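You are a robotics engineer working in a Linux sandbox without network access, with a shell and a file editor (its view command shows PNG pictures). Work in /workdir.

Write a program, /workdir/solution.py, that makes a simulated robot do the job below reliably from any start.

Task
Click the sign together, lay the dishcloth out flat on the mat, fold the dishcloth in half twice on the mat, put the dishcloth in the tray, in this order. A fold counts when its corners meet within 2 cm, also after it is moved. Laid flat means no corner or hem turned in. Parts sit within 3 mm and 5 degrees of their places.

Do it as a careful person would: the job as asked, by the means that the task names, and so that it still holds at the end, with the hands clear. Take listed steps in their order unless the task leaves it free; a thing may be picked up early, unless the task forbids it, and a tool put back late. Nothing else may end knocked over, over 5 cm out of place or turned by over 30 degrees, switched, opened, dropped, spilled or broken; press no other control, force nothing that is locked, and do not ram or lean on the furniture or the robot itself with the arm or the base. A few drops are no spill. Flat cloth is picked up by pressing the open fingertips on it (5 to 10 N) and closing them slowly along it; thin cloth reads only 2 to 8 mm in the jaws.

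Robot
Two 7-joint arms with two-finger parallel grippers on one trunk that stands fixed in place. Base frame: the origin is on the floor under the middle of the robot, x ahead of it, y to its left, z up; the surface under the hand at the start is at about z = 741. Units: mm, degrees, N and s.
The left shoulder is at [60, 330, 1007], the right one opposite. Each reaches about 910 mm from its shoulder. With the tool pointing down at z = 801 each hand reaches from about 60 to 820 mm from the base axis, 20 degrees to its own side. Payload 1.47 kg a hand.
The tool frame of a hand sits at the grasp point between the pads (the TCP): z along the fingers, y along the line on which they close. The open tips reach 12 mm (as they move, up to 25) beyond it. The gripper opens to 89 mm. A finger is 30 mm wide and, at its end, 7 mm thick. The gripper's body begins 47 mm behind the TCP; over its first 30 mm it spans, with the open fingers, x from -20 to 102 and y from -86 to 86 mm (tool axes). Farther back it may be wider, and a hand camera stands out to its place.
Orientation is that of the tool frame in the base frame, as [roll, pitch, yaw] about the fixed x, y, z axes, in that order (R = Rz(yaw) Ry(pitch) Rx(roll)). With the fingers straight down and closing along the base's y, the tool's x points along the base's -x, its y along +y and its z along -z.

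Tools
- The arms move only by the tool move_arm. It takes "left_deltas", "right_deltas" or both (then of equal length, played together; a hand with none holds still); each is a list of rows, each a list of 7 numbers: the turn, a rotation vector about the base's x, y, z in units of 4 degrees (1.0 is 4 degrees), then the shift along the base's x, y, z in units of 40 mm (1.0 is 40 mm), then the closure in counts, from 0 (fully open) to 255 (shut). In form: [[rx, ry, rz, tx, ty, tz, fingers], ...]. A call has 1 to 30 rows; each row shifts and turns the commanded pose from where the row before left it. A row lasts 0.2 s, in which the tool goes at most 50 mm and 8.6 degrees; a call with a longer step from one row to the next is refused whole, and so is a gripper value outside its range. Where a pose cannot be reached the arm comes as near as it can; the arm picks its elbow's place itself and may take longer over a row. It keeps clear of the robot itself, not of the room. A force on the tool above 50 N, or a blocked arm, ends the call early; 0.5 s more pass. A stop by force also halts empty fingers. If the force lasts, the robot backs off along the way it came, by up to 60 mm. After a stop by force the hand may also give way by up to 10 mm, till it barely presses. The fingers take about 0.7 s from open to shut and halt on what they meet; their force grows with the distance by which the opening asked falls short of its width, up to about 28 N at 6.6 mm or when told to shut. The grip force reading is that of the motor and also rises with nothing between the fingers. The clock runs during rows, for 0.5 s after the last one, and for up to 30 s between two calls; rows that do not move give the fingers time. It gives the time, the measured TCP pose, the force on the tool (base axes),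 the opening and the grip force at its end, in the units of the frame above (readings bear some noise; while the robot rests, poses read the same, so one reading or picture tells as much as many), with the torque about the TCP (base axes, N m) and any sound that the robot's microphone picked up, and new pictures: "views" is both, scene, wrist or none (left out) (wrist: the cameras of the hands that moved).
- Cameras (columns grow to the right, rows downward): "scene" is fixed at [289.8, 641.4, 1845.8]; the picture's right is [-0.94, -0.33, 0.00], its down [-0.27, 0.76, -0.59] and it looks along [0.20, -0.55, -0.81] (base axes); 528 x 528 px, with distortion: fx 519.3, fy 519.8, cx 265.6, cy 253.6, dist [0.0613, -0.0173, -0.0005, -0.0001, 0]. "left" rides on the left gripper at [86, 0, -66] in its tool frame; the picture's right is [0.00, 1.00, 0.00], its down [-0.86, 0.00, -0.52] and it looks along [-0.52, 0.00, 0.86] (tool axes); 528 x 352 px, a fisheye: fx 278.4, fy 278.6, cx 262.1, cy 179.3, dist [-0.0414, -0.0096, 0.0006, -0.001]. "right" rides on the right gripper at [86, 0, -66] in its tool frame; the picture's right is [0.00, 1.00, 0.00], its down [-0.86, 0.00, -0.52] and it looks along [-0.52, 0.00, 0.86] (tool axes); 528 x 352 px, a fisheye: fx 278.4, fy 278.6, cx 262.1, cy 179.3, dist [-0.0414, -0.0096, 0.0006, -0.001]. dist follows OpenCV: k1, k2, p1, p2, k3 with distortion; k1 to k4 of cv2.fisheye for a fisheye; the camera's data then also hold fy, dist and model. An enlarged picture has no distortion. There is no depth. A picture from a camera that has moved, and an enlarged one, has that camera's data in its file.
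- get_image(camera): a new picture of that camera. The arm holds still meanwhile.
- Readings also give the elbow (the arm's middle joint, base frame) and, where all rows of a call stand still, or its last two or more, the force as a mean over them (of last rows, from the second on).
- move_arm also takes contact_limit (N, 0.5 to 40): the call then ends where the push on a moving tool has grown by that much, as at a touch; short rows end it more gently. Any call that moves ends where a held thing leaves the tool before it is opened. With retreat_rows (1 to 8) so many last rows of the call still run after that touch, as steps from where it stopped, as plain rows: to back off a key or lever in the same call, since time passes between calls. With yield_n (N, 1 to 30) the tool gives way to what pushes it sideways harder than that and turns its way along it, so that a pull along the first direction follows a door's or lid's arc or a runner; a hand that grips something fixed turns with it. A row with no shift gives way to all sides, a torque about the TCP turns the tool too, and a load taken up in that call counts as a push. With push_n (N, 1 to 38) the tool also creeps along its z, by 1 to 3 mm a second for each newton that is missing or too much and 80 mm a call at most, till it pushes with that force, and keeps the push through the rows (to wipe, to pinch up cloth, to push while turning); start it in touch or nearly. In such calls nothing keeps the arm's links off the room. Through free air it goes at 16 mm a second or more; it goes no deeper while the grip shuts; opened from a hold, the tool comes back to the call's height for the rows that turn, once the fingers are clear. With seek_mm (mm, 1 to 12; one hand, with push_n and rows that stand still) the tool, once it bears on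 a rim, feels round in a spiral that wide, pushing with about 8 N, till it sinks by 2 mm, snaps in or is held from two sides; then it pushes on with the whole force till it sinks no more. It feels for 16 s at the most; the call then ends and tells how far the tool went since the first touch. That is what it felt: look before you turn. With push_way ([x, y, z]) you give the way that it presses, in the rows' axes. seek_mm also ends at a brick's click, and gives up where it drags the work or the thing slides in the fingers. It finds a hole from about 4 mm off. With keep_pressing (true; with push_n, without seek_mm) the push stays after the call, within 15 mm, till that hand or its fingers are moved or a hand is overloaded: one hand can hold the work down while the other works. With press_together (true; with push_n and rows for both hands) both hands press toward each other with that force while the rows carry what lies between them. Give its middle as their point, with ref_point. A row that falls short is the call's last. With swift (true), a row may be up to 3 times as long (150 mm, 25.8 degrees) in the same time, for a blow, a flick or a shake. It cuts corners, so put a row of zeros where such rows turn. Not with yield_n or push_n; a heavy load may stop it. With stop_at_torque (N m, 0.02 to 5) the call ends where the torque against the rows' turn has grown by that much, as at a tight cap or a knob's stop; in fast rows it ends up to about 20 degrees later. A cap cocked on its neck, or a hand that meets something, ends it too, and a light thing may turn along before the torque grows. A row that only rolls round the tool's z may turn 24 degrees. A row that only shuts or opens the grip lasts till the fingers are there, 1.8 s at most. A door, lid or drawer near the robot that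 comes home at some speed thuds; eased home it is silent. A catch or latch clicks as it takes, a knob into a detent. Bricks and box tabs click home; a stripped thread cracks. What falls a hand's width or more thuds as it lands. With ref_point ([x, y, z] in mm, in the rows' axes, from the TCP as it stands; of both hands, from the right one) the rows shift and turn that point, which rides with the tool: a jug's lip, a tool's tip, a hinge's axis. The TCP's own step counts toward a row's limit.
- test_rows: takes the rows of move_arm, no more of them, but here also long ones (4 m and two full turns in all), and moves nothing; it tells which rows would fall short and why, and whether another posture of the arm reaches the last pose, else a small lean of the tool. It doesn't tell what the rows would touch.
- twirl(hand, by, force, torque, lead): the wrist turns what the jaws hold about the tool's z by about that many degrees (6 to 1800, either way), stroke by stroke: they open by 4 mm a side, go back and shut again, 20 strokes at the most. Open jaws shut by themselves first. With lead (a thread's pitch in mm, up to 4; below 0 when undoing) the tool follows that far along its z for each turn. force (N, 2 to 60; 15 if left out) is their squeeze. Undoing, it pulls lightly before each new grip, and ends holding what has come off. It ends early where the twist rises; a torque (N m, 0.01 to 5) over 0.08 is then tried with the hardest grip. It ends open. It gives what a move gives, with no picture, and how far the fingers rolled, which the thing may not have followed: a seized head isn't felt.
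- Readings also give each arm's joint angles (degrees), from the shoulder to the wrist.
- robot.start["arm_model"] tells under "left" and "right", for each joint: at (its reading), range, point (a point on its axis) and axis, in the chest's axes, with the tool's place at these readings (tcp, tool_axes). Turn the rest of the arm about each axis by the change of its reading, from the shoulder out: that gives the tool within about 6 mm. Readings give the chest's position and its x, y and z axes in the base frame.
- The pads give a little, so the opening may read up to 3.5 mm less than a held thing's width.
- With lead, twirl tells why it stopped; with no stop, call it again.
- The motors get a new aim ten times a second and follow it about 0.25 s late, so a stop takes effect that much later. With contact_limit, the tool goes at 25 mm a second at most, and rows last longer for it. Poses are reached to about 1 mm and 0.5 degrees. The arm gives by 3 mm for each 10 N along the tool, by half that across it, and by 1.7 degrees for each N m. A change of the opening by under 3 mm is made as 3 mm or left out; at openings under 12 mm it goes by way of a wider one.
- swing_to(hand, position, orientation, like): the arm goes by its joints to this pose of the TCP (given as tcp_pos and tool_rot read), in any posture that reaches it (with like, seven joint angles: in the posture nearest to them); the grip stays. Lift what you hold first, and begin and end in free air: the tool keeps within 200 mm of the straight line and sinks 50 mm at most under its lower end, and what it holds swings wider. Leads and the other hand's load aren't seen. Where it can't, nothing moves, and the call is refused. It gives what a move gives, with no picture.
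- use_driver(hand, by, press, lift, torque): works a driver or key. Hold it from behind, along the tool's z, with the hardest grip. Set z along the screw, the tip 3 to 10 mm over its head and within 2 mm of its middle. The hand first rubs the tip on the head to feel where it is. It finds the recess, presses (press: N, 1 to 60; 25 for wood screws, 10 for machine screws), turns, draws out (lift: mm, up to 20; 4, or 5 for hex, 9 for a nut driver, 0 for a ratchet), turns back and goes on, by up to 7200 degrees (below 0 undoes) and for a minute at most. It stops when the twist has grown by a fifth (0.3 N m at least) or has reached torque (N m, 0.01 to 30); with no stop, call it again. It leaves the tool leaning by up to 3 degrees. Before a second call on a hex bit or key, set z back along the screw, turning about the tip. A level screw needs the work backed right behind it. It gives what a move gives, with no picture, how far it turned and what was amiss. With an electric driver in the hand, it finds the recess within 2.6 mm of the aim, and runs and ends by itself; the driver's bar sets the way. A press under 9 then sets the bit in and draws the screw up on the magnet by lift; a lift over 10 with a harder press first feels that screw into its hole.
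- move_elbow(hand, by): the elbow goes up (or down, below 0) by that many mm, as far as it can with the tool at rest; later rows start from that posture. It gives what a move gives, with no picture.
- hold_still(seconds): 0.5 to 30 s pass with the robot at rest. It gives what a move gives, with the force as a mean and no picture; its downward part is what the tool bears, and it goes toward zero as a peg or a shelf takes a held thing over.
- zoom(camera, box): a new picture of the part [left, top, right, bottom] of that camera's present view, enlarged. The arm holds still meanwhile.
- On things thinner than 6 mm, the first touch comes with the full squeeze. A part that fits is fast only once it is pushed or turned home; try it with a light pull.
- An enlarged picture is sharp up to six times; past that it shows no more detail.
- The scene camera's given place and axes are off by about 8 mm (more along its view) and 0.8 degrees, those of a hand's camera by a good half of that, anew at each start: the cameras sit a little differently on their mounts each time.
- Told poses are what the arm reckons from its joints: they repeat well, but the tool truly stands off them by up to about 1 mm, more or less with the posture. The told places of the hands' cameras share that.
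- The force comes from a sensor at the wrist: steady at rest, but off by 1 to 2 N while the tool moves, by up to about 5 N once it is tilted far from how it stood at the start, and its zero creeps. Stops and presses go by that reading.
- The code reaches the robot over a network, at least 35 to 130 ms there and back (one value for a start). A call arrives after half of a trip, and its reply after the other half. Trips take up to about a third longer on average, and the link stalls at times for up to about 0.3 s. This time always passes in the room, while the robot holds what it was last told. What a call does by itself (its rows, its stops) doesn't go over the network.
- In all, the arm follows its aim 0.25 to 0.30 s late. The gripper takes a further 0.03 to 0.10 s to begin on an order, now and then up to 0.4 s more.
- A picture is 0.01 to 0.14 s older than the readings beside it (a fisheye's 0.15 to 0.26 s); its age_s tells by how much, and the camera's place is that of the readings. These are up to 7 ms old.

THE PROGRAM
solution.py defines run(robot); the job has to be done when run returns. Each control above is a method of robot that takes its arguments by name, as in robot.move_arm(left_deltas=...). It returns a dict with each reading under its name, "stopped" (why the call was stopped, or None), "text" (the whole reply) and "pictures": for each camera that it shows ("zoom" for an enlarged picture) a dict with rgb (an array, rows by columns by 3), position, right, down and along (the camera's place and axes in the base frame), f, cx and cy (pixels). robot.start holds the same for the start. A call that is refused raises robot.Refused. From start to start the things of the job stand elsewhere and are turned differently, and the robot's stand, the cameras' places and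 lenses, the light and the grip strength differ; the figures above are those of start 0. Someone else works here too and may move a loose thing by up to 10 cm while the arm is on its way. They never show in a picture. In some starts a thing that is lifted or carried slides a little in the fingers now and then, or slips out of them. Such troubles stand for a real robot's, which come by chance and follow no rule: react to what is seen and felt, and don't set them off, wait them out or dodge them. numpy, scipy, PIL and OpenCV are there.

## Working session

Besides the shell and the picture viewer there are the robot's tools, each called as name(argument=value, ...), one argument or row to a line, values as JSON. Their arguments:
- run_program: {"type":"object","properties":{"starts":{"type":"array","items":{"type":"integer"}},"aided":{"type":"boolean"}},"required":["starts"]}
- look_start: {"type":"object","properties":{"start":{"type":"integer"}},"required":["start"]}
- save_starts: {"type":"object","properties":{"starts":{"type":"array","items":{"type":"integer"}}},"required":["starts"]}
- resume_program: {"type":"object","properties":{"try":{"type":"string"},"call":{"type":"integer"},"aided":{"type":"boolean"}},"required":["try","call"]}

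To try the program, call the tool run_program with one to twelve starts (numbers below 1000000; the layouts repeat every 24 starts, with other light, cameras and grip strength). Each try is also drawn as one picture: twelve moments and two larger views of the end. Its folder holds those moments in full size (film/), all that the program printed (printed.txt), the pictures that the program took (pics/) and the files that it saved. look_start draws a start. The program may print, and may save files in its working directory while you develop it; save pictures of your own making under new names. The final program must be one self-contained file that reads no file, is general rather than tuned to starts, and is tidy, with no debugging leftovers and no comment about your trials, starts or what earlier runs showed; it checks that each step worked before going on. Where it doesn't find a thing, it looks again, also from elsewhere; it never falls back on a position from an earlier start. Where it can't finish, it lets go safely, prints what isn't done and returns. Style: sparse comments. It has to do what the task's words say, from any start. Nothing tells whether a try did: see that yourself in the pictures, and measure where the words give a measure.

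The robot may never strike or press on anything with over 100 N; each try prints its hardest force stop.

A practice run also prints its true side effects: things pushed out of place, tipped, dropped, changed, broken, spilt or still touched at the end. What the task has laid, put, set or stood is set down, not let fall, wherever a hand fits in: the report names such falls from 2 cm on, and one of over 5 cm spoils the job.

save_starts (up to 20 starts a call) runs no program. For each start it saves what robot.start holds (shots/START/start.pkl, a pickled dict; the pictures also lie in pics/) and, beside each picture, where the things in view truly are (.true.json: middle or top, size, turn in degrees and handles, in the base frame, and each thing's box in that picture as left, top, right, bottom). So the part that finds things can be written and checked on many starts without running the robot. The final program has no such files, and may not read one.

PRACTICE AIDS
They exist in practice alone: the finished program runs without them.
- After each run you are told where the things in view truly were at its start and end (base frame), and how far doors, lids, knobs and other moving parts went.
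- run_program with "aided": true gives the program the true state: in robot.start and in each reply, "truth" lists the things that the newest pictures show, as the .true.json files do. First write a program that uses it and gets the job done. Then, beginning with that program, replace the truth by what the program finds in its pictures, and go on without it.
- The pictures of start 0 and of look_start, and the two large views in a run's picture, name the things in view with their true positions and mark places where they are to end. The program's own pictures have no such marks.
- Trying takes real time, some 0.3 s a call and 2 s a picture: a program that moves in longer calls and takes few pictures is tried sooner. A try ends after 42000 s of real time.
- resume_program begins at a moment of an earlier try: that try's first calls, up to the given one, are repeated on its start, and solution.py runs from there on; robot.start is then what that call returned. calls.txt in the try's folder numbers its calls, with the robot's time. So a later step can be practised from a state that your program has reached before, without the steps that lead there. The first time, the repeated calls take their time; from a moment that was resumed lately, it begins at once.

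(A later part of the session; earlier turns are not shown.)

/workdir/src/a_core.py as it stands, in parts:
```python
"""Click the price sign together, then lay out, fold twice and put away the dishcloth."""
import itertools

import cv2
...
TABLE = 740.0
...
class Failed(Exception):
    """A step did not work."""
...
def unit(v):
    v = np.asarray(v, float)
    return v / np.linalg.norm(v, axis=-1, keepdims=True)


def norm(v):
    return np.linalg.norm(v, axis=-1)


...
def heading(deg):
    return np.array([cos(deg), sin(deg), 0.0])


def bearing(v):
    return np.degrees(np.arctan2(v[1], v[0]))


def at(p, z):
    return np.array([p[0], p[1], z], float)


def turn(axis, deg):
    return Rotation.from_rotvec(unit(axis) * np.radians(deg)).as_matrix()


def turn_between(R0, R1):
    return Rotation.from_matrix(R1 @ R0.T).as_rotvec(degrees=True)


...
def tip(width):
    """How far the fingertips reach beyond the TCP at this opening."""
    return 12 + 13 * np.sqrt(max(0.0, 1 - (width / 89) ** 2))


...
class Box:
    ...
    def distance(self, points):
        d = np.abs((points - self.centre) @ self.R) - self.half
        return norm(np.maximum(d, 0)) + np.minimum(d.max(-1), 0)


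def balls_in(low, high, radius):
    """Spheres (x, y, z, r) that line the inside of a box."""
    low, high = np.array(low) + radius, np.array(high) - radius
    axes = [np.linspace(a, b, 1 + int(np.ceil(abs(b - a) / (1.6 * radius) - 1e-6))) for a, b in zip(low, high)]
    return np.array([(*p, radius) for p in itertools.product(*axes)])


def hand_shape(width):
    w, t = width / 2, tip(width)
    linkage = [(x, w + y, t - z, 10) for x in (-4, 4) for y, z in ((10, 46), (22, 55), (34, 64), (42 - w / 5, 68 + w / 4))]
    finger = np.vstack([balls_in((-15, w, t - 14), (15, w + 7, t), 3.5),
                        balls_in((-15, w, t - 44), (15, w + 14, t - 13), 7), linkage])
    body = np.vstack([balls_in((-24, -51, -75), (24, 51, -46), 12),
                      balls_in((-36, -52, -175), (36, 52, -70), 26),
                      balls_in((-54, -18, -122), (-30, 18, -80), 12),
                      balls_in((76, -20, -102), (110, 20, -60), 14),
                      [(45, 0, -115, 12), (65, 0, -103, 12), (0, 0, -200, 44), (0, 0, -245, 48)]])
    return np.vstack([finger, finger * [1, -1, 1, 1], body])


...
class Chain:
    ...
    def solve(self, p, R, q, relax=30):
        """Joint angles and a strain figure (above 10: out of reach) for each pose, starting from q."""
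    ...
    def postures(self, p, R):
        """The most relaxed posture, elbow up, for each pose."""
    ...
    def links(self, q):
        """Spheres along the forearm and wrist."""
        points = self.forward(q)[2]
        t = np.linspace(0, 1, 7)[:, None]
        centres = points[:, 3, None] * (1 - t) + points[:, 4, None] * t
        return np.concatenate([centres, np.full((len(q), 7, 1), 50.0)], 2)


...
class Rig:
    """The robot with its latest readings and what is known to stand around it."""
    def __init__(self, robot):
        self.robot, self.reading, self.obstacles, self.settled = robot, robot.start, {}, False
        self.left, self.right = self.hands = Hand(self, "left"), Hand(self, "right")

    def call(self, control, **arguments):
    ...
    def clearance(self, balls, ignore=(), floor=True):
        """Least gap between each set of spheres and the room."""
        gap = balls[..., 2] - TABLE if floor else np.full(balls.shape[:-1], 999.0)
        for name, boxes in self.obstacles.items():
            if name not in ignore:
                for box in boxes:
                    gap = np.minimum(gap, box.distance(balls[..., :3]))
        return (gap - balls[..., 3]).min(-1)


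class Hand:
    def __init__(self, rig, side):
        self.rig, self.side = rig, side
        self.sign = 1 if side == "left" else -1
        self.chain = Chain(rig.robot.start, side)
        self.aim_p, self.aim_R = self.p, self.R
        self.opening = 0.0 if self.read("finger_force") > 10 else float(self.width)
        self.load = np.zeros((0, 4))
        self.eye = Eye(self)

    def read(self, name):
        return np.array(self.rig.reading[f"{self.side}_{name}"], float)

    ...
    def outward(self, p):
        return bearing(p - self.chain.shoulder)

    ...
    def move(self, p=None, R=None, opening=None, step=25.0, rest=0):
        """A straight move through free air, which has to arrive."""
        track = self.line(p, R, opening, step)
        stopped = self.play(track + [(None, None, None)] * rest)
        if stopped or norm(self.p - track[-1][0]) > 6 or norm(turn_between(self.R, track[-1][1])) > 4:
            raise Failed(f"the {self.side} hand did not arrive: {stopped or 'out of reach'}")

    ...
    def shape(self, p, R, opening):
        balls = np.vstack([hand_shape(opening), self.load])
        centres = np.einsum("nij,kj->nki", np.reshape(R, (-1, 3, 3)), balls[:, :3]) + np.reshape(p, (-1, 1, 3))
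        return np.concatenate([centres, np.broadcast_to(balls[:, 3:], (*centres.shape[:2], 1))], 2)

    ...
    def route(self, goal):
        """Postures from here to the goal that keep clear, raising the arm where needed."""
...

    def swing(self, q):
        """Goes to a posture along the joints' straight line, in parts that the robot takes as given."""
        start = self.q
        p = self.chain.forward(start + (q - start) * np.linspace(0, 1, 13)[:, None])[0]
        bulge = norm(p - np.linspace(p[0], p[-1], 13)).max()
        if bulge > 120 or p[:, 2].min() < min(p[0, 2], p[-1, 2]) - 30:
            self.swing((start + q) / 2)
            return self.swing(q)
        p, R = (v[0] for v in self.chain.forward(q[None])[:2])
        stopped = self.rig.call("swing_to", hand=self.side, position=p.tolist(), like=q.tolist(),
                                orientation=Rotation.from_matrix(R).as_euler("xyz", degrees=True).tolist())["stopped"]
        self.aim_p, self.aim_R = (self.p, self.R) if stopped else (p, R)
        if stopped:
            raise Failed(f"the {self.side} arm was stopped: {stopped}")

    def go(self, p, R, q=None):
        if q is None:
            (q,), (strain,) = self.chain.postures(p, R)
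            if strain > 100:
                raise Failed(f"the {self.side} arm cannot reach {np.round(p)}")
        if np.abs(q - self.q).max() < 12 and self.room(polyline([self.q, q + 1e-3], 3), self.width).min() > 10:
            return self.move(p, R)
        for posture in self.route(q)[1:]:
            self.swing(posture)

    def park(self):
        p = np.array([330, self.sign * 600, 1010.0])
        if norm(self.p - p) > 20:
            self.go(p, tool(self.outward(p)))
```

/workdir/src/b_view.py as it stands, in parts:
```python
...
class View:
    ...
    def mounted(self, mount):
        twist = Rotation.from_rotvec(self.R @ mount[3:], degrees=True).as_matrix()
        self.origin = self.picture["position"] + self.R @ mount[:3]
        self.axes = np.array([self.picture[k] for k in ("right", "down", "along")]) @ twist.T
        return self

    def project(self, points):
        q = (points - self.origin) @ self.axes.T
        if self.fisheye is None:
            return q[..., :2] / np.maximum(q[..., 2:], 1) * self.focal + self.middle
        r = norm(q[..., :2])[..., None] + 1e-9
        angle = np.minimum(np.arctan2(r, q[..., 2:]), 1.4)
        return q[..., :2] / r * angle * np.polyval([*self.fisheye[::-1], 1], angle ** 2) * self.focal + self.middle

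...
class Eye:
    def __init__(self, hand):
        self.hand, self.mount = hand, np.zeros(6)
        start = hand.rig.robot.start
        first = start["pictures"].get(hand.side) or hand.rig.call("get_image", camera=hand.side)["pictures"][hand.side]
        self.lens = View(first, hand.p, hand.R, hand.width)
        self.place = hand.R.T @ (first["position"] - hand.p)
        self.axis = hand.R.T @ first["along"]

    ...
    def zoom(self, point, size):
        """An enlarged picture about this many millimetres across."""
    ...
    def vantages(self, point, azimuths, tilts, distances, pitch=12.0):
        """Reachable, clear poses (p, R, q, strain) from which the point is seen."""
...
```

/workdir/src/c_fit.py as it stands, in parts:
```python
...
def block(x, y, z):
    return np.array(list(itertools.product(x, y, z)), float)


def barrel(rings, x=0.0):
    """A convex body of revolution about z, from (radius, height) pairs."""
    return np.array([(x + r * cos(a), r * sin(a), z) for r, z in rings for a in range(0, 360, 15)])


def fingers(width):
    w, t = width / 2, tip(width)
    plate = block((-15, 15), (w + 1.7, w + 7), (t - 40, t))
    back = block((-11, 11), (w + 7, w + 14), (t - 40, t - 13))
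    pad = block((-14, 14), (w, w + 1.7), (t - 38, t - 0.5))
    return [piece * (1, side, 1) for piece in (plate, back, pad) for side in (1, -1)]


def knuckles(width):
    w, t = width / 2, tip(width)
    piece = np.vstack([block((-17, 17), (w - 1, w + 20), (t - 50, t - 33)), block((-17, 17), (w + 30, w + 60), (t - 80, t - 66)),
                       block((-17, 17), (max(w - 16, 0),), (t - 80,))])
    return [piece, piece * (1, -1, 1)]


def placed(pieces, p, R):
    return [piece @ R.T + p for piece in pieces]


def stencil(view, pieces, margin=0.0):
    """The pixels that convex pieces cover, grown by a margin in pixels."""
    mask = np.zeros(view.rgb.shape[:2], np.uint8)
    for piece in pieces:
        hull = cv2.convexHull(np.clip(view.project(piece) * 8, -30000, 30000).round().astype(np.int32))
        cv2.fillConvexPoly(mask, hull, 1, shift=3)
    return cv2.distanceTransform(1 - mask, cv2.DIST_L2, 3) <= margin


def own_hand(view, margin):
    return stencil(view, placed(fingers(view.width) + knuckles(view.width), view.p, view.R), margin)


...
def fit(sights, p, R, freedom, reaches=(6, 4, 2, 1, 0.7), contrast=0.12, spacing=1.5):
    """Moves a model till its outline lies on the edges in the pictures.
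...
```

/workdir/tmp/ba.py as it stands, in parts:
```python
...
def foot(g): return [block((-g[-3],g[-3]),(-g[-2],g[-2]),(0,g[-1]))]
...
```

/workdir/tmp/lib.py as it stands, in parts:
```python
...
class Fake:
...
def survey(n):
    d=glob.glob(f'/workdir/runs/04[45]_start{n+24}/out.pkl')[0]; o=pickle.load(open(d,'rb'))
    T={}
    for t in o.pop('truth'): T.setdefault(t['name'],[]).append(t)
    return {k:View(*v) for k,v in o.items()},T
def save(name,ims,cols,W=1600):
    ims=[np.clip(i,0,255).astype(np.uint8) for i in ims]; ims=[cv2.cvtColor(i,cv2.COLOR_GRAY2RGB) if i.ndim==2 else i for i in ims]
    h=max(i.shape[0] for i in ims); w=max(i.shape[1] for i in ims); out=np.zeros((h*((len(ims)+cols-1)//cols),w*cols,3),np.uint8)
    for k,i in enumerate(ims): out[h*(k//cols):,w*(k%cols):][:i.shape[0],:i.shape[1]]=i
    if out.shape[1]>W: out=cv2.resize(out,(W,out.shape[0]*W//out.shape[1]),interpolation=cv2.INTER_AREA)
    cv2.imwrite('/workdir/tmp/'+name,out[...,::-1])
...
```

View /workdir/tmp/a.png

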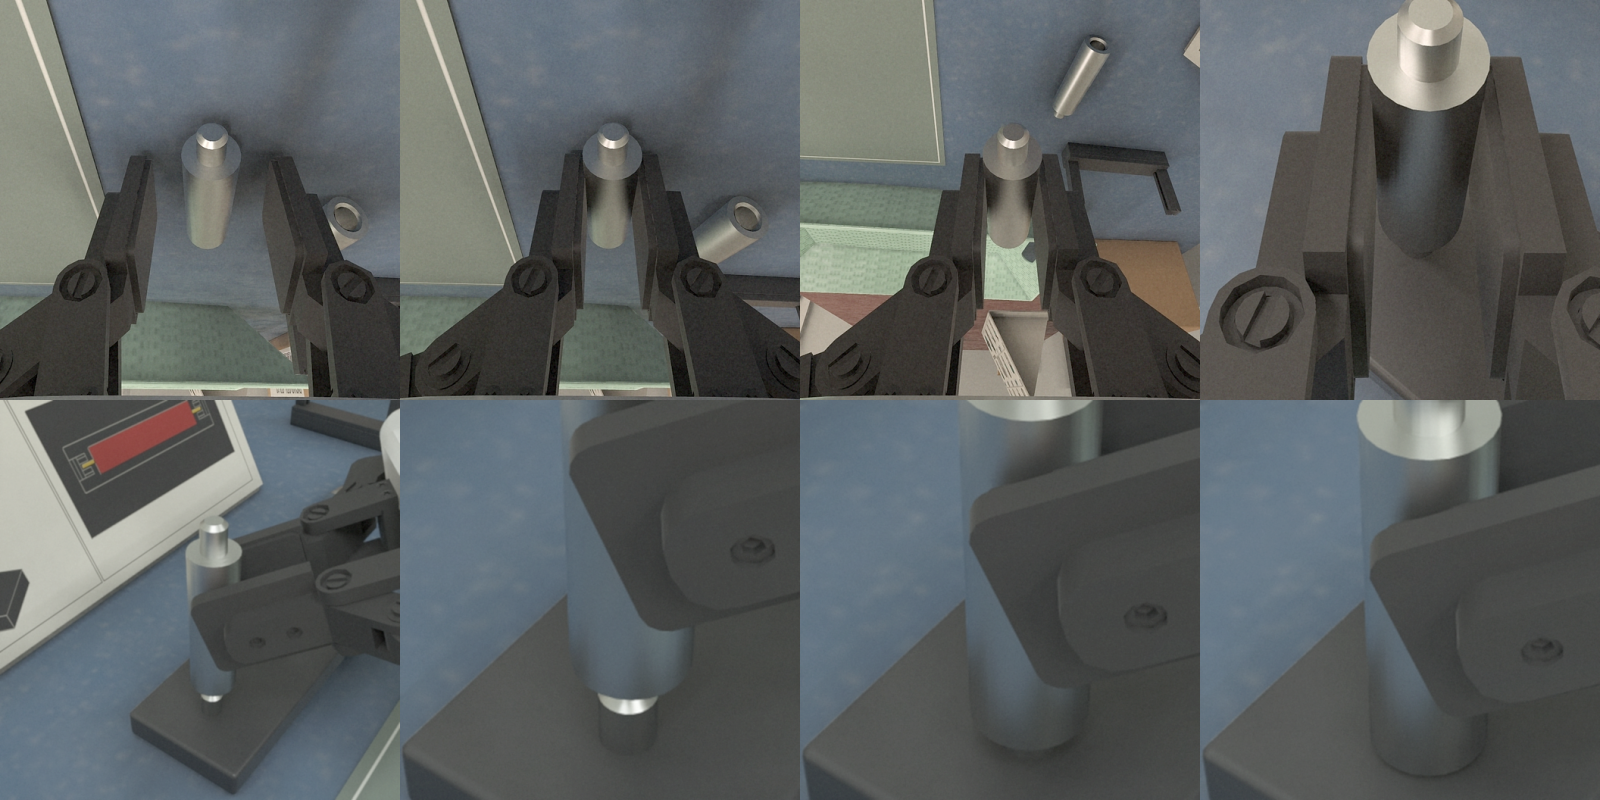

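```bash
cd /workdir; python3 - <<'E'
s=open('src/c_fit.py').read()
a=s.index('def fingers(width)'); b=s.index('def placed(')
s=s[:a]+'''def fingers(width):
    w, t = width / 2, tip(width)
    plate = block((-15, 15), (w, w + 7), (t - 40, t))
    back = block((-10, 10), (w + 7, w + 14), (t - 40, t - 13))
    knuckle = np.vstack([block((-17, 17), (w - 1, w + 20), (t - 50, t - 33)), block((-17, 17), (w + 30, w + 60), (t - 80, t - 66)),
                         block((-17, 17), (max(w - 16, 0),), (t - 80,))])
    return [piece * (1, side, 1) for piece in (plate, back, knuckle) for side in (1, -1)]


PALM = [block((-52, 38), (-52, 52), (-260, -46)), block((30, 110), (-20, 20), (-125, -60))]


'''+s[b:]
s=s.replace("placed(fingers(view.width) + knuckles(view.width), view.p, view.R)","placed(fingers(view.width), view.p, view.R)")
s=s.replace('''    for piece in pieces:
        hull =''','''    for piece in pieces:
        if ((piece - view.origin) @ view.axes[2]).min() < 5:
            continue
        hull =''')
open('src/c_fit.py','w').write(s)
s=open('src/a_core.py').read()
s=s.replace('''        self.robot, self.reading, self.obstacles, self.settled = robot, robot.start, {}, False
''','''        self.robot, self.reading, self.settled = robot, robot.start, False
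        self.fixtures, self.parts = {}, []
''')
s=s.replace('''        for name, boxes in self.obstacles.items():
            if name not in ignore:
                for box in boxes:
                    gap = np.minimum(gap, box.distance(balls[..., :3]))
''','''        loose = [part.boxes() for part in self.parts if part not in ignore and not part.holder]
        for box in itertools.chain(*self.fixtures.values(), *loose):
            gap = np.minimum(gap, box.distance(balls[..., :3]))
''')
s=s.replace('''        self.load = np.zeros((0, 4))
''','''        self.held = None
''')
s=s.replace('''        balls = np.vstack([hand_shape(opening), self.load])
''','''        balls = np.vstack([hand_shape(round(float(opening))), *([self.held.balls()] if self.held else [])])
''')
s=s.replace('def hand_shape(width):','@functools.lru_cache(None)\ndef hand_shape(width):').replace('import itertools\n','import functools\nimport itertools\n')
s=s.replace('''        for posture in self.route(q)[1:]:
            self.swing(posture)
''','''        for posture in self.route(q)[1:]:
            self.swing(posture)

    def home_in(self, p, R):
        """Corrects for the play in the joints."""
        self.move(p, R, step=10, rest=2)
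        if norm(self.p - p) > 0.4:
            self.move(self.aim_p + p - self.p, rest=2)
''')
s=s.replace('''    def swing(self, q):
        """Goes to a posture along the joints' straight line, in parts that the robot takes as given."""
''','''    def swing(self, q):
        """Goes to a posture along the joints' straight line, in parts that the robot takes as given."""
''')
s=s.replace('''        stopped = self.rig.call("swing_to", hand=self.side, position=p.tolist(), like=q.tolist(),
                                orientation=Rotation.from_matrix(R).as_euler("xyz", degrees=True).tolist())["stopped"]
''','''        try:
            stopped = self.rig.call("swing_to", hand=self.side, position=p.tolist(), like=q.tolist(),
                                    orientation=Rotation.from_matrix(R).as_euler("xyz", degrees=True).tolist())["stopped"]
        except Failed:
            if np.abs(q - start).max() < 25:
                raise
            self.swing((start + q) / 2)
            return self.swing(q)
''')
open('src/a_core.py','w').write(s)
E
rm src/d_calib.py
cat > src/d_parts.py <<'E'


# ---------------------------------------------------------------- the parts of the sign

def tint(view, weights, blur=0.7):
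    """A weighted sum of the logarithms of red, green and blue."""
    return np.log(cv2.GaussianBlur(view.rgb, (0, 0), blur) + 4) @ np.float32(weights)


WARM, RED, YELLOW, DARK, BRIGHT = (1, 0, -1), (1, -1, 0), (0, 1, -1), (0, 0, -1), (1, 0, 0)


class Part:
    """Its own x runs along it and its z points up in the finished sign; the origin is in the middle of its underside."""

    solid, handles, spins, colour = [], [], (0, 180), DARK

    def __init__(self, p, R):
        self.holder, self.host, self.local = None, None, (np.array(p, float), R)

    @property
    def pose(self):
        carrier = self.holder or self.host
        return self.local if carrier is None else (carrier.p + carrier.R @ self.local[0], carrier.R @ self.local[1])

    def place(self, p, R, holder=None, host=None):
        self.holder, self.host = holder, host
        carrier = holder or host
        self.local = (p, R) if carrier is None else (carrier.R.T @ (p - carrier.p), carrier.R.T @ R)

    p = property(lambda self: self.pose[0])
    R = property(lambda self: self.pose[1])
    height = property(lambda self: max(piece[:, 2].max() for piece in self.solid))
    centre = property(lambda self: self.p + self.R[:, 2] * self.height / 2)
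    name = property(lambda self: type(self).__name__.lower())

    def pieces(self):
        return placed(self.solid, *self.pose)

    def boxes(self):
        p, R = self.pose
        return [Box(p + R @ (piece.min(0) + piece.max(0)) / 2, R, np.ptp(piece, axis=0)) for piece in self.solid]

    def balls(self):
        balls = np.vstack([balls_in(piece.min(0) - 1, piece.max(0) + 1, 6) for piece in self.solid])
        return np.c_[balls[:, :3] @ self.local[1].T + self.local[0], balls[:, 3]]

    def look(self):
        """The pieces whose outline shows in a picture, and the tint that shows it."""
        return self.solid, self.colour

    def rests(self, spot):
        """Poses in which it can be put aside."""
        return [(spot, turn(Z, yaw)) for yaw in range(0, 360, 30)]

    def grip_frames(self):
        return [(self.R, 0.0)]

    def grips(self):
        """Ways to take it as it lies: (TCP and tool axes in the part's frame, width, drawback)."""
        p, R = self.pose
        floor = min(piece[:, 2].min() for piece in self.pieces())
        grips = []
        for (middle, size), (frame, drawback), axis in itertools.product(self.handles, self.grip_frames(), range(3)):
            width = size[axis]
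            if abs(frame[2, axis]) > 0.3 or width > 80:
                continue
            for y, lean in itertools.product((frame[:, axis], -frame[:, axis]), self.leans()):
                z = turn(y, lean) @ unit(y * y[2] - Z)
                axes = np.stack([np.cross(y, z), y, z], 1)
                tips = p + R @ middle + 10 * z
                lowest = tips[2] - 15 * abs(axes[2, 0]) - (width / 2 + 12) * abs(y[2])
                tips = tips + Z * max(0, floor + 1.3 - lowest)
                awkward = drawback + (width > 40) + abs(middle[0]) / 15 + (lean / 45) ** 2 * (self.name != "post")
                grips.append((R.T @ (tips - tip(width) * z - p), R.T @ axes, width, awkward))
        return grips

    def leans(self):
        return range(-60, 61, 10)


class Foot(Part):
    solid = [block((-55, 55), (-27.5, 27.5), (0, 12)), *(barrel([(4.5, 12), (4.5, 23)], x) for x in (-32, 32))]
    face = block((-54.75, 54.75), (-27.25, 27.25), (11,))

    def look(self):
        return [self.face], WARM


class Post(Part):
    """Polished: only what faces up shows, for the rest mirrors the table."""

    solid = [barrel([(9, 0), (9, 60)]), barrel([(4.5, 60), (4.5, 69.5), (3.2, 71)])]
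    handles, spins = [((0, 0, 34), (18, 18, 71))], range(0, 360, 20)
    upright = property(lambda self: self.R[2, 2] > 0.8)

    def look(self):
        if self.upright:
            return [barrel([(9, 60)]), self.solid[1]], BRIGHT
        up = self.R[2]
        side = unit(np.cross(up, Z))
        arc = [s * side * across + up * height for across, height in ((7.3, 3), (6.4, 6.4), (3.4, 8.3)) for s in (1, -1)]
        return [np.array([q * scale + Z * z for q in arc for z in ends]) for scale, ends in ((1, (0, 60)), (0.55, (60, 70.5)))], WARM

    def rests(self, spot):
        return [(spot + Z * 9 - heading(yaw) * 35, turn(Z, yaw) @ turn(Y, 90)) for yaw in range(0, 360, 30)]

    def grip_frames(self):
        if self.upright:
            return [(self.R @ turn(Z, spin), 0.0) for spin in range(0, 90, 15)]
        level = turn(Z, bearing(self.R[:, 2])) @ turn(Y, 90)
        return [(level @ turn(Z, spin), (spin / 9) ** 2) for spin in (-14, -7, 0, 7, 14)]

    def leans(self):
        return (-70, -55, 55, 70) if self.upright else (-35, -20, 0, 20, 35)


class Frame(Part):
    solid = [block((-46.7, 46.7), (-9.8, 9.8), (0, 17)), *(block((38 * s, 47 * s), (-4.4, 4.4), (17, 55.5)) for s in (1, -1))]
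    handles = [((0, 0, 8.5), (94, 20, 17)), ((42.5, 0, 42), (9, 99, 28)), ((-42.5, 0, 42), (9, 99, 28))]


class Card(Part):
    solid, colour = [block((-42, 42), (-0.8, 0.8), (0, 60))], YELLOW
    handles = [((0, 0, 49), (84, 2, 22))]

    def look(self):
        return [block((-42, 42), (-0.7, 0.7), (0 if self.holder else 13, 60))], YELLOW

    def rests(self, spot):
        return []


class Clip(Part):
    solid, colour = [block((-34.8, 34.8), (-5.9, 5.9), (0, 29.7))], RED
    handles = [((0, 0, 18), (70, 12, 24))]


class Block(Part):
    solid = [block((-38, 38), (-14, 14), (0, 20))]


def cover(rig, view, part):
    """The pixels in which a hand or a nearer part may hide this one."""
    pieces = [piece for other in rig.parts if other is not part and other.name != "block"
              and norm(other.centre - view.origin) < norm(part.centre - view.origin) + 10 for piece in other.pieces()]
    for hand in rig.hands:
        if norm(hand.p - view.p) > 5 and norm(hand.p - part.centre) < 250:
            pieces += placed(fingers(hand.width) + PALM, hand.p, hand.R)
    margin = 2.5 * view.focal[0] / norm(part.centre - view.origin)
    return stencil(view, pieces + placed(fingers(view.width), view.p, view.R), margin)


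def measure(rig, part, views, shift, twist, reaches=(8, 5, 3, 2, 1, 0.6), axes=np.eye(3)):
    """Fits the part to the pictures; it may shift and twist by about so much along the given axes. Returns the support."""
    pieces, colour = part.look()
    p, R = part.pose
    pivot = part.centre
    local = [(piece - pivot) @ axes for piece in placed(pieces, p, R)]
    sights = [(view, tint(view, colour), cover(rig, view, part), local) for view in views]
    p1, R1, support = fit(sights, pivot, axes, np.maximum([*shift, *twist], 0.01), reaches)
    if support > 0.5:
        part.place(p1 + R1 @ axes.T @ (p - pivot), R1 @ axes.T @ R, part.holder, part.host)
    return support


def calibrate(hand, foot):
    """Finds how the camera really sits on the hand, from views of the foot's top."""
    eye, (p, R) = hand.eye, foot.pose
    spots = eye.vantages(p, hand.outward(p) + np.arange(-90, 91, 30), (15, 35, 55), (215, 260))
    chosen = sorted(spots, key=lambda spot: spot[3])[:1]
    for _ in range(min(6, len(spots) - 1)):
        chosen.append(max(spots, key=lambda spot: min(norm(turn_between(spot[1], other[1])) for other in chosen) - spot[3]))
    seen = []
    for spot in sorted(chosen, key=lambda spot: spot[2][6]):
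        hand.go(*spot[:3])
        view = eye.zoom(p, 165)
        p1, R1, support = fit([(view, tint(view, WARM), cover(hand.rig, view, foot), [foot.face])], p, R,
                              (8, 8, 8, 2, 2, 3), (16, 12, 8, 5, 3, 2, 1, 0.6, 0.4), spacing=2)
        if support > 0.6:
            seen.append((view, view.project(foot.face @ R1.T + p1)))
    if len(seen) < 4:
        raise Failed("the foot is not where it was seen")

    def misses(v):
        face = foot.face @ (turn(Z, v[9]) @ R).T + p + v[6:9]
        return np.ravel([(view.mounted(v[:6]).project(face) - corners) * norm(p - view.origin) / view.focal[0]
                         for view, corners in seen])

    v = least_squares(lambda v: np.r_[misses(v) / 0.4, v[:3] / 4, v[3:6] / 0.4, v[8] / 0.5], np.zeros(10), loss="soft_l1").x
    if misses(v).std() > 0.8:
        raise Failed("the views of the foot do not agree")
    eye.mount, eye.calibrated = v[:6], True
    foot.place(at(p + v[6:9], TABLE), turn(Z, v[9]) @ R)
E
sed -i 's/self.hand, self.mount = hand, np.zeros(6)/self.hand, self.mount, self.calibrated = hand, np.zeros(6), False/' src/b_view.py
cat > src/f_plan.py <<'E'


# ---------------------------------------------------------------- choosing grips

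HOVER = 60.0


def gripped(grip, pose):
    return pose[0] + pose[1] @ grip[0], pose[1] @ grip[1]


def opening_for(width):
    return min(89.0, width + 15)


def effort(hand, grips, poses, ignore=()):
    """How hard it is to hold a part by each grip in each pose and to rise from there; infinite if impossible."""
    cost, free = np.full((len(grips), len(poses)), np.inf), []
    for (i, grip), (j, pose) in itertools.product(enumerate(grips), enumerate(poses)):
        p, R = gripped(grip, pose)
        if norm(p - 240 * R[:, 2] - hand.chain.shoulder) > 760 or R[2, 2] > -0.1:
            continue
        balls = hand.shape(p + Z * np.array([[0], [20], [40], [HOVER]]), np.tile(R, (4, 1, 1)), opening_for(grip[2]))
        above = balls[0, :, 2] - balls[0, :, 3] - TABLE
        gap = hand.rig.clearance(balls, ignore, floor=False).min()
        if gap > 2 and above.min() > -1 and above[balls[0, :, 3] > 8].min() > 5:
            free.append((i, j, p, R, max(0, 6 - gap) / 2))
    if free:
        i, j, p, R, tight = map(np.array, zip(*free))
        q, strain = hand.chain.postures(p, R)
        strain = np.maximum(strain, hand.chain.solve(p + Z * HOVER, R, q, relax=0)[1])
        cost[i, j] = np.where((strain < 25) & (hand.rig.clearance(hand.chain.links(q), ignore) > 10), strain + tight, np.inf)
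    return cost


def takings(rig, part):
    """(hand, grips, cost of each) for the grips that can be taken."""
    grips = part.grips()
    for hand in rig.hands:
        cost = effort(hand, grips, [part.pose])[:, 0] + [grip[3] for grip in grips]
        order = np.argsort(cost)[:min(24, np.isfinite(cost).sum())]
        yield hand, [grips[i] for i in order], cost[order]


def cheapest(ways, poses, ignore):
    """For each pose, the (cost, hand, grip) that brings the part there best."""
    best = [(np.inf, None, None)] * len(poses)
    for hand, grips, cost in ways:
        total = effort(hand, grips, poses, ignore) + cost[:, None]
        for j in range(len(poses) if grips else 0):
            if total[:, j].min() < best[j][0]:
                best[j] = total[:, j].min(), hand, grips[total[:, j].argmin()]
    return best


def plan(rig, part, seat, spot):
    """Hand, grip and pose to bring the part to: its seat, or else a pose on the spot from which it is easier to fit."""
    seats = [(seat[0], seat[1] @ turn(Z, spin)) for spin in part.spins]
    ways = list(takings(rig, part))
    firm = [(hand, grips, cost + [99 * (abs(grip[0][0]) > 35 or grip[2] > 40) for grip in grips]) for hand, grips, cost in ways]
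    plans = [(*way, pose, True) for way, pose in zip(cheapest(firm, seats, [part]), seats)]
    rests = part.rests(spot)
    if min(way[0] for way in plans) > 9 and rests:
        grips = [grip for grip in type(part)(*rests[0]).grips() if abs(grip[0][0]) < 35 and grip[2] < 40 and grip[3] < 2]
        onward = []
        for hand in rig.hands:
            cost = effort(hand, grips, seats, [part]).min(1) + [grip[3] for grip in grips]
            order = np.argsort(cost)[:4]
            onward.append((hand, [grips[i] for i in order], cost[order]))
        first = cheapest([(hand, grips[:8], cost[:8]) for hand, grips, cost in ways], rests, [part])
        for (cost, hand, grip), then, pose in zip(first, cheapest(onward, rests, [part]), rests):
            plans.append((0.6 * (cost + then[0]) + 5, hand, grip, pose, False))
    best = min(plans, key=lambda way: way[0])
    if best[0] > 60:
        raise Failed(f"no hand can take the {part.name}")
    return best[1:]
E
cat >> src/dbg.py <<'E'
def true_part(t):
    cls={'sign foot':Foot,'sign post':Post,'card frame':Frame,'offer card':Card,'header clip':Clip,'card block':Block}[t['name']]
    R=turn(Z,t['yaw'])
    if cls is Post and t['tilt']>45: R=R@turn(Y,90)
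    if cls is Card: R=R@turn(X,-t['tilt'])
    q=cls(np.zeros(3),R); q.place(np.array(t['centre'],float)-R[:,2]*q.height/2,R)
    if cls in (Foot,Frame,Block) and q.p[2]<745: q.place(at(q.p,TABLE),R)
    return q
def true_scene(rig,T):
    M=np.array(T['mat'][0]['top']); F=at(M+[225,100,0],740)
    rig.parts=[Foot(F,turn(Z,-90))]+[true_part(t) for n in ('sign post','card frame','offer card','header clip') for t in T[n]]
    c=T['offer card'][0]; rig.parts.append(Block(at(np.array(c['centre'])-heading(c['yaw']+90)*1.5,TABLE),turn(Z,c['yaw'])))
    t=T['show tray'][0]; rig.fixtures['tray']=[Box(at(t['top'],771),turn(Z,t['yaw']),(275,407,63))]
    t=T['leaflet'][0] if 'leaflet' in T else dict(centre=F+[185,30,0],yaw=-90)
    c=np.array(t['centre'],float); R=turn(Z,t['yaw'])
    rig.fixtures['leaflet']=[Box(at(c,873)+R@[0,s*46,0],R@turn(X,s*19),(420,10,282)) for s in (1,-1)]
    return M
E
cat > tmp/t.py <<'E'
exec(open('/workdir/tmp/lib.py').read())
import sys
for n in range(24):
    V,T=survey(n); rig=Rig(Fake(n)); M=true_scene(rig,T); foot=rig.parts[0]; o=[]; t0=time.time()
    if foot.p[0]>740: foot.place(foot.p-[28,0,0],foot.R)
    for k,part in enumerate(rig.parts[1:6]):
        seat=(foot.p+foot.R@[(32,0,12),(-32,0,12),(0,0,72),(0,0,89),(0,0,139)][k],foot.R); s=part.name+':'
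        try:
            for _ in range(3):
                hand,grip,pose,final=plan(rig,part,seat,M+[0,-40,0]); p,R=gripped(grip,part.pose); p2,R2=gripped(grip,pose)
                s+=' %s w%d %.0f/%.0f t%.0f'%(hand.side[0],grip[2],hand.chain.postures(p,R)[1][0],hand.chain.postures(p2,R2)[1][0],np.degrees(np.arccos(-R2[2,2]))); part.place(*pose)
                if final: break
                s+=' >'
        except Failed as e: s+=' FAIL'; part.place(*seat)
        o.append(s)
    print(n,foot.p[:2],' | '.join(o),'%.0fs'%(time.time()-t0),flush=True)
E
python3 tmp/t.py
```

```text
0 [715.   0.] post: r w18 1/0 t70 | post: r w18 0/0 t70 | frame: r w20 1/1 t20 | card: l w2 1/0 t30 | clip: l w12 0/1 t40 2s
1 [715. 100.] post: l w18 0/0 t55 | post: l w71 0/0 t20 > l w18 0/0 t70 | frame: l w20 0/0 t20 | card: l w2 0/0 t20 | clip: l w12 0/0 t20 3s
2 [715.   0.] post: r w18 0/0 t70 | post: l w18 1/0 t70 | frame: r w20 0/0 t30 | card: l w2 0/0 t30 | clip: l w12 0/0 t30 2s
3 [665. -50.] post: r w18 1/0 t70 | post: r w18 0/0 t70 | frame: r w20 0/0 tnan | card: l w2 0/0 t20 | clip: r w12 1/0 t10 2s
4 [665. -50.] post: r w18 0/0 t70 | post: r w18 1/0 t70 | frame: r w20 0/0 t0 | card: l w2 0/0 t20 | clip: l w12 0/0 t20 2s
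5 [665.  50.] post: r w18 0/0 t70 | post: r w18 0/1 t70 | frame: r w20 0/1 t40 | card: l w2 0/0 t10 | clip: l w12 0/0 t10 2s
6 [665. 150.] post: l w18 0/0 t70 | post: l w18 0/1 t20 > l w18 0/0 t70 | frame: r w20 0/0 t30 | card: l w2 0/0 t0 | clip: l w12 0/0 t0 3s
7 [615.  50.] post: r w18 0/0 t70 | post: r w18 0/0 t0 > l w18 0/0 t70 | frame: r w20 0/0 tnan | card: l w2 0/0 t0 | clip: l w12 0/0 t0 4s
8 [665. 100.] post: l w18 0/0 t70 | post: r w18 0/0 t70 | frame: r w20 0/0 t20 | card: l w2 0/0 t0 | clip: l w12 0/0 t0 1s
9 [665. -50.] post: r w18 0/0 t0 > l w18 0/0 t70 | post: r w18 0/0 t7 > r w18 0/0 t70 | frame: r w20 0/0 t0 | card: l w2 0/0 t20 | clip: l w12 1/0 t20 4s
10 [715.  50.] post: r w18 0/0 t0 > r w18 0/0 t70 | post: r w71 0/1 t20 > l w18 0/0 t70 | frame: r w20 0/1 t30 | card: FAIL | clip: l w12 0/0 t30 4s
11 [665. 150.] post: r w18 0/0 t0 > r w18 0/0 t70 | post: l w18 0/0 t0 > l w18 0/0 t70 | frame: l w20 0/0 t20 | card: l w2 0/0 t0 | clip: l w12 0/0 t20 4s
12 [665.  50.] post: r w18 0/0 t70 | post: r w18 1/1 t70 | frame: r w20 0/0 t20 | card: l w2 0/0 t0 | clip: l w12 0/0 t10 2s
13 [615.  50.] post: l w18 0/0 t55 | post: l w18 1/0 t55 | frame: r w20 0/0 t20 | card: l w2 0/0 t0 | clip: l w12 0/0 t0 2s
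14 [737.  50.] post: l w18 0/0 t0 > r w18 0/0 t70 | post: r w18 0/0 t20 > l w18 0/0 t70 | frame: r w20 0/0 t0 > l w20 0/0 t30 | card: l w2 1/1 t40 | clip: l w12 1/1 t40 5s
15 [665. 100.] post: l w18 0/0 t70 | post: l w18 0/0 t70 | frame: l w20 0/1 t30 | card: l w2 0/0 t0 | clip: l w12 0/0 t0 2s
16 [715.   0.] post: r w18 0/0 t0 > r w18 0/0 t70 | post: r w18 0/0 t7 > l w18 0/0 t70 | frame: r w20 0/0 t30 | card: l w2 1/0 t30 | clip: r w12 0/0 t30 4s
17 [665. 100.] post: r w18 1/0 t70 | post: r w18 0/0 t70 | frame: r w20 0/0 t20 | card: l w2 0/0 t0 | clip: l w12 0/0 t10 2s
18 [715. 150.] post: l w18 0/0 t0 > l w18 0/0 t70 | post: r w18 0/0 t0 > l w18 0/0 t70 | frame: l w20 0/0 t10 | card: l w2 3/0 t30 | clip: l w12 0/0 t20 5s
19 [715. 150.] post: r w18 0/0 t20 > r w18 0/0 t70 | post: r w18 0/0 t20 > l w18 0/0 t70 | frame: l w20 0/0 t20 | card: l w2 0/0 t10 | clip: l w12 0/0 t20 4s
20 [665.  50.] post: r w18 0/1 t37 > r w18 0/0 t70 | post: l w18 1/0 t70 | frame: r w20 0/0 t20 | card: l w2 0/0 t0 | clip: l w12 0/0 t10 3s
21 [665.  50.] post: r w18 0/0 t70 | post: r w18 0/0 t0 > l w18 0/0 t70 | frame: r w9 0/0 t10 > l w20 0/0 t0 | card: l w2 0/0 t0 | clip: l w12 6/0 t30 4s
22 [665. 100.] post: r w18 1/0 t70 | post: l w18 0/0 t70 | frame: r w20 0/0 t30 | card: l w2 0/0 t0 | clip: l w12 0/0 t0 2s
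23 [715.  50.] post: r w18 1/0 t70 | post: FAIL | frame: r w20 0/1 t30 | card: l w2 0/0 t20 | clip: l w12 1/0 t30 2s/workdir/tmp/t.py:11: RuntimeWarning: invalid value encountered in arccos
  s+=' %s w%d %.0f/%.0f t%.0f'%(hand.side[0],grip[2],hand.chain.postures(p,R)[1][0],hand.chain.postures(p2,R2)[1][0],np.degrees(np.arccos(-R2[2,2]))); part.place(*pose)
```

```bash
cd /workdir; cat > tmp/t.py <<'E'
exec(open('/workdir/tmp/lib.py').read())
for n in range(24):
    V,T=survey(n); print(n,np.array(T['leaflet'][0]['centre'])-np.array(T['mat'][0]['top'])-[225,100,0],T['leaflet'][0]['yaw'],end='; ')
ims=[]
for n,k in ((10,4),(23,2)):
    V,T=survey(n); rig=Rig(Fake(n)); M=true_scene(rig,T); part=rig.parts[k]; print(part.name,part.centre)
    ims+=[v.rgb for kk,v in V.items() if kk[1]=='survey'][2:4]
    G=part.grips()
    for b in [x for v in rig.fixtures.values() for x in v]+[x for p in rig.parts for x in p.boxes()]:
        d=[]
        for g in G:
            p,R=gripped(g,part.pose); bl=rig.left.shape(p,R,opening_for(g[2]))[0]; d.append((b.distance(bl[:,:3])-bl[:,3]).min())
        if min(d)<2: print(b.centre,np.mean(np.array(d)>2).round(2),max(d))
    print([(h.side,c[:3]) for h,g,c in takings(rig,part)])
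save('a.png',ims,2,1100)
E
python3 tmp/t.py
```

```text
0 [194.  17. 132.] -90.0; 1 [183.  21. 132.] -92.0; 2 [194.   0. 132.] -90.0; 3 [173.  32. 132.] -98.0; 4 [194.  78. 132.] -92.0; 5 [190.   6. 132.] -92.0; 6 [194.   0. 132.] -90.0; 7 [197.  40. 132.] -90.0; 8 [188.  -7. 132.] -90.0; 9 [194.   0. 132.] -90.0; 10 [194.   0. 132.] -90.0; 11 [194.   0. 132.] -90.0; 12 [192.   9. 132.] -91.0; 13 [159.  37. 132.] -91.0; 14 [198. -37. 132.] -89.0; 15 [191.  13. 132.] -89.0; 16 [186.  45. 132.] -88.0; 17 [195.  13. 132.] -88.0; 18 [192.  38. 132.] -89.0; 19 [194.   0. 132.] -90.0; 20 [157.  66. 132.] -94.0; 21 [176. -16. 132.] -90.0; 22 [170.  68. 132.] -90.0; 23 [191. -25. 132.] -90.0; card [743. 162. 778.]
[715.  50. 746.] 0.96 61.771758236351374
[715.   18.  757.5] 0.96 133.3571823772531
[721. 269. 755.] 0.96 90.62164411054991
[('left', array([], dtype=float64)), ('right', array([10.39]))]
post [768.  85. 749.]
[952.  25. 873.] 0.84 171.79782336996348
[860.  25. 873.] 0.52 23.87878772582704
[715.  50. 746.] 0.12 6.149942819045574
[757. 193. 778.] 0.8 52.0210192092612
[('left', array([], dtype=float64)), ('right', array([], dtype=float64))]
```

View /workdir/tmp/a.png

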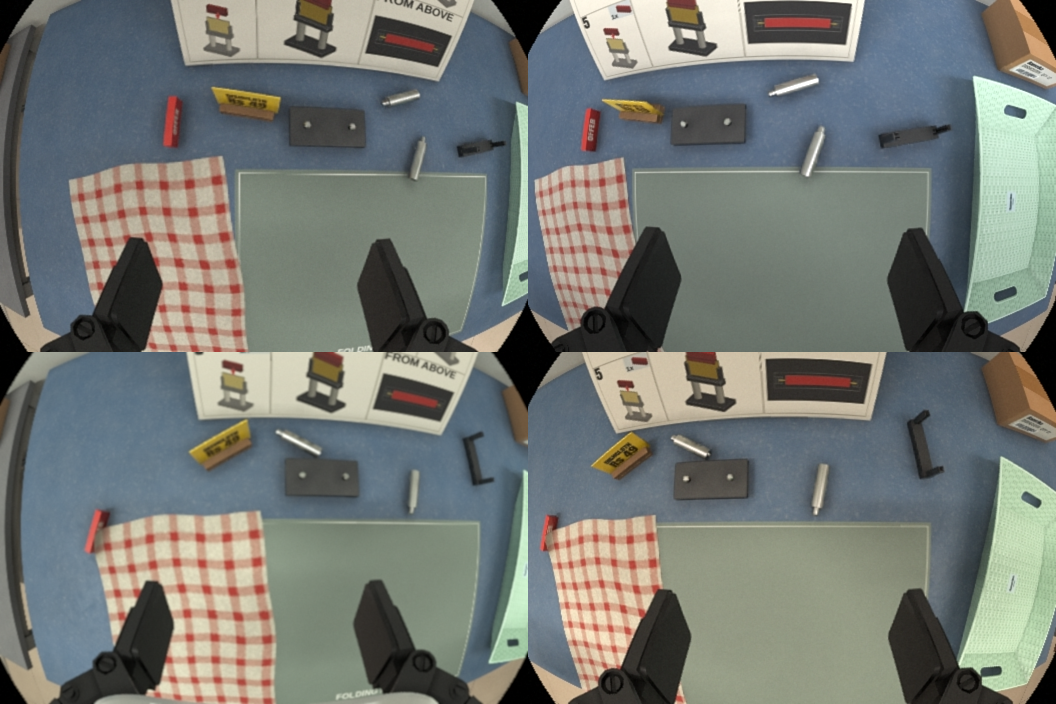

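```bash
cd /workdir; cat > tmp/t.py <<'E'
exec(open('/workdir/tmp/lib.py').read())
V,T=survey(10); rig=Rig(Fake(10)); M=true_scene(rig,T); part=rig.parts[4]; h=rig.left
for g in part.grips():
    p,R=gripped(g,part.pose); q,s=h.chain.postures(p,R); print(p.round(0),R[:,2].round(2),R[:,0].round(1),q[0].round(0),s.round(1),h.chain.solve(p[None]+Z*60,R[None],q,relax=0)[1].round(1))
E
python3 tmp/t.py | head -14
```

```text
[747. 174. 804.] [-0.18 -0.85 -0.5 ] [ 0.   0.5 -0.9] [-10.  91.  43.  21.  13.  93.  79.] [167.6] [180.1]
[747. 173. 807.] [-0.18 -0.75 -0.64] [ 0.1  0.6 -0.8] [-9. 78. 26. 32. 22. 85. 77.] [119.3] [116.4]
[747. 171. 808.] [-0.16 -0.62 -0.76] [ 0.1  0.8 -0.6] [-4. 78. 18. 27. 22. 86. 80.] [115.8] [114.9]
[746. 169. 810.] [-0.15 -0.48 -0.86] [ 0.1  0.9 -0.5] [ 2. 78.  7. 23. 22. 87. 82.] [16.9] [116.6]
[746. 167. 811.] [-0.12 -0.33 -0.94] [ 0.1  0.9 -0.3] [ 6. 72.  4. 31. 16. 83. 85.] [9.4] [123.5]
[746. 164. 812.] [-0.1  -0.16 -0.98] [ 0.2  1.  -0.2] [10. 71.  2. 31.  9. 82. 89.] [9.6] [115.9]
[745. 162. 812.] [-0.07  0.01 -1.  ] [0.2 1.  0. ] [14. 75. -1. 23.  1. 86. 94.] [17.1] [120.9]
[745. 159. 812.] [-0.04  0.18 -0.98] [0.2 1.  0.2] [19. 72. -5. 29. -5. 84. 97.] [115.4] [126.1]
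[744. 157. 811.] [-0.01  0.35 -0.94] [0.2 0.9 0.3] [ 25.  68. -14.  39.  -6.  80. 100.] [116.6] [139.5]
[744. 154. 810.] [ 0.03  0.5  -0.86] [0.2 0.8 0.5] [ 27.  81. -23.  21.  -4.  93. 100.] [160.9] [155.6]
[743. 152. 808.] [ 0.06  0.64 -0.76] [0.2 0.7 0.6] [ 35.  72. -25.  36. -11.  86. 104.] [139.3] [224.]
[743. 150. 807.] [ 0.09  0.76 -0.64] [0.2 0.6 0.8] [ 36.  78. -30.  33. -12.  97. 104.] [194.9] [331.6]
[743. 149. 804.] [ 0.12  0.86 -0.5 ] [0.1 0.5 0.9] [ 53.  78. -45.  39.  -6.  90. 105.] [212.9] [205.9]
[743. 149. 804.] [ 0.12  0.86 -0.5 ] [-0.1 -0.5 -0.9] [ 47.  75. -42.  38.  -8.  88. -74.] [178.1] [194.3]
```

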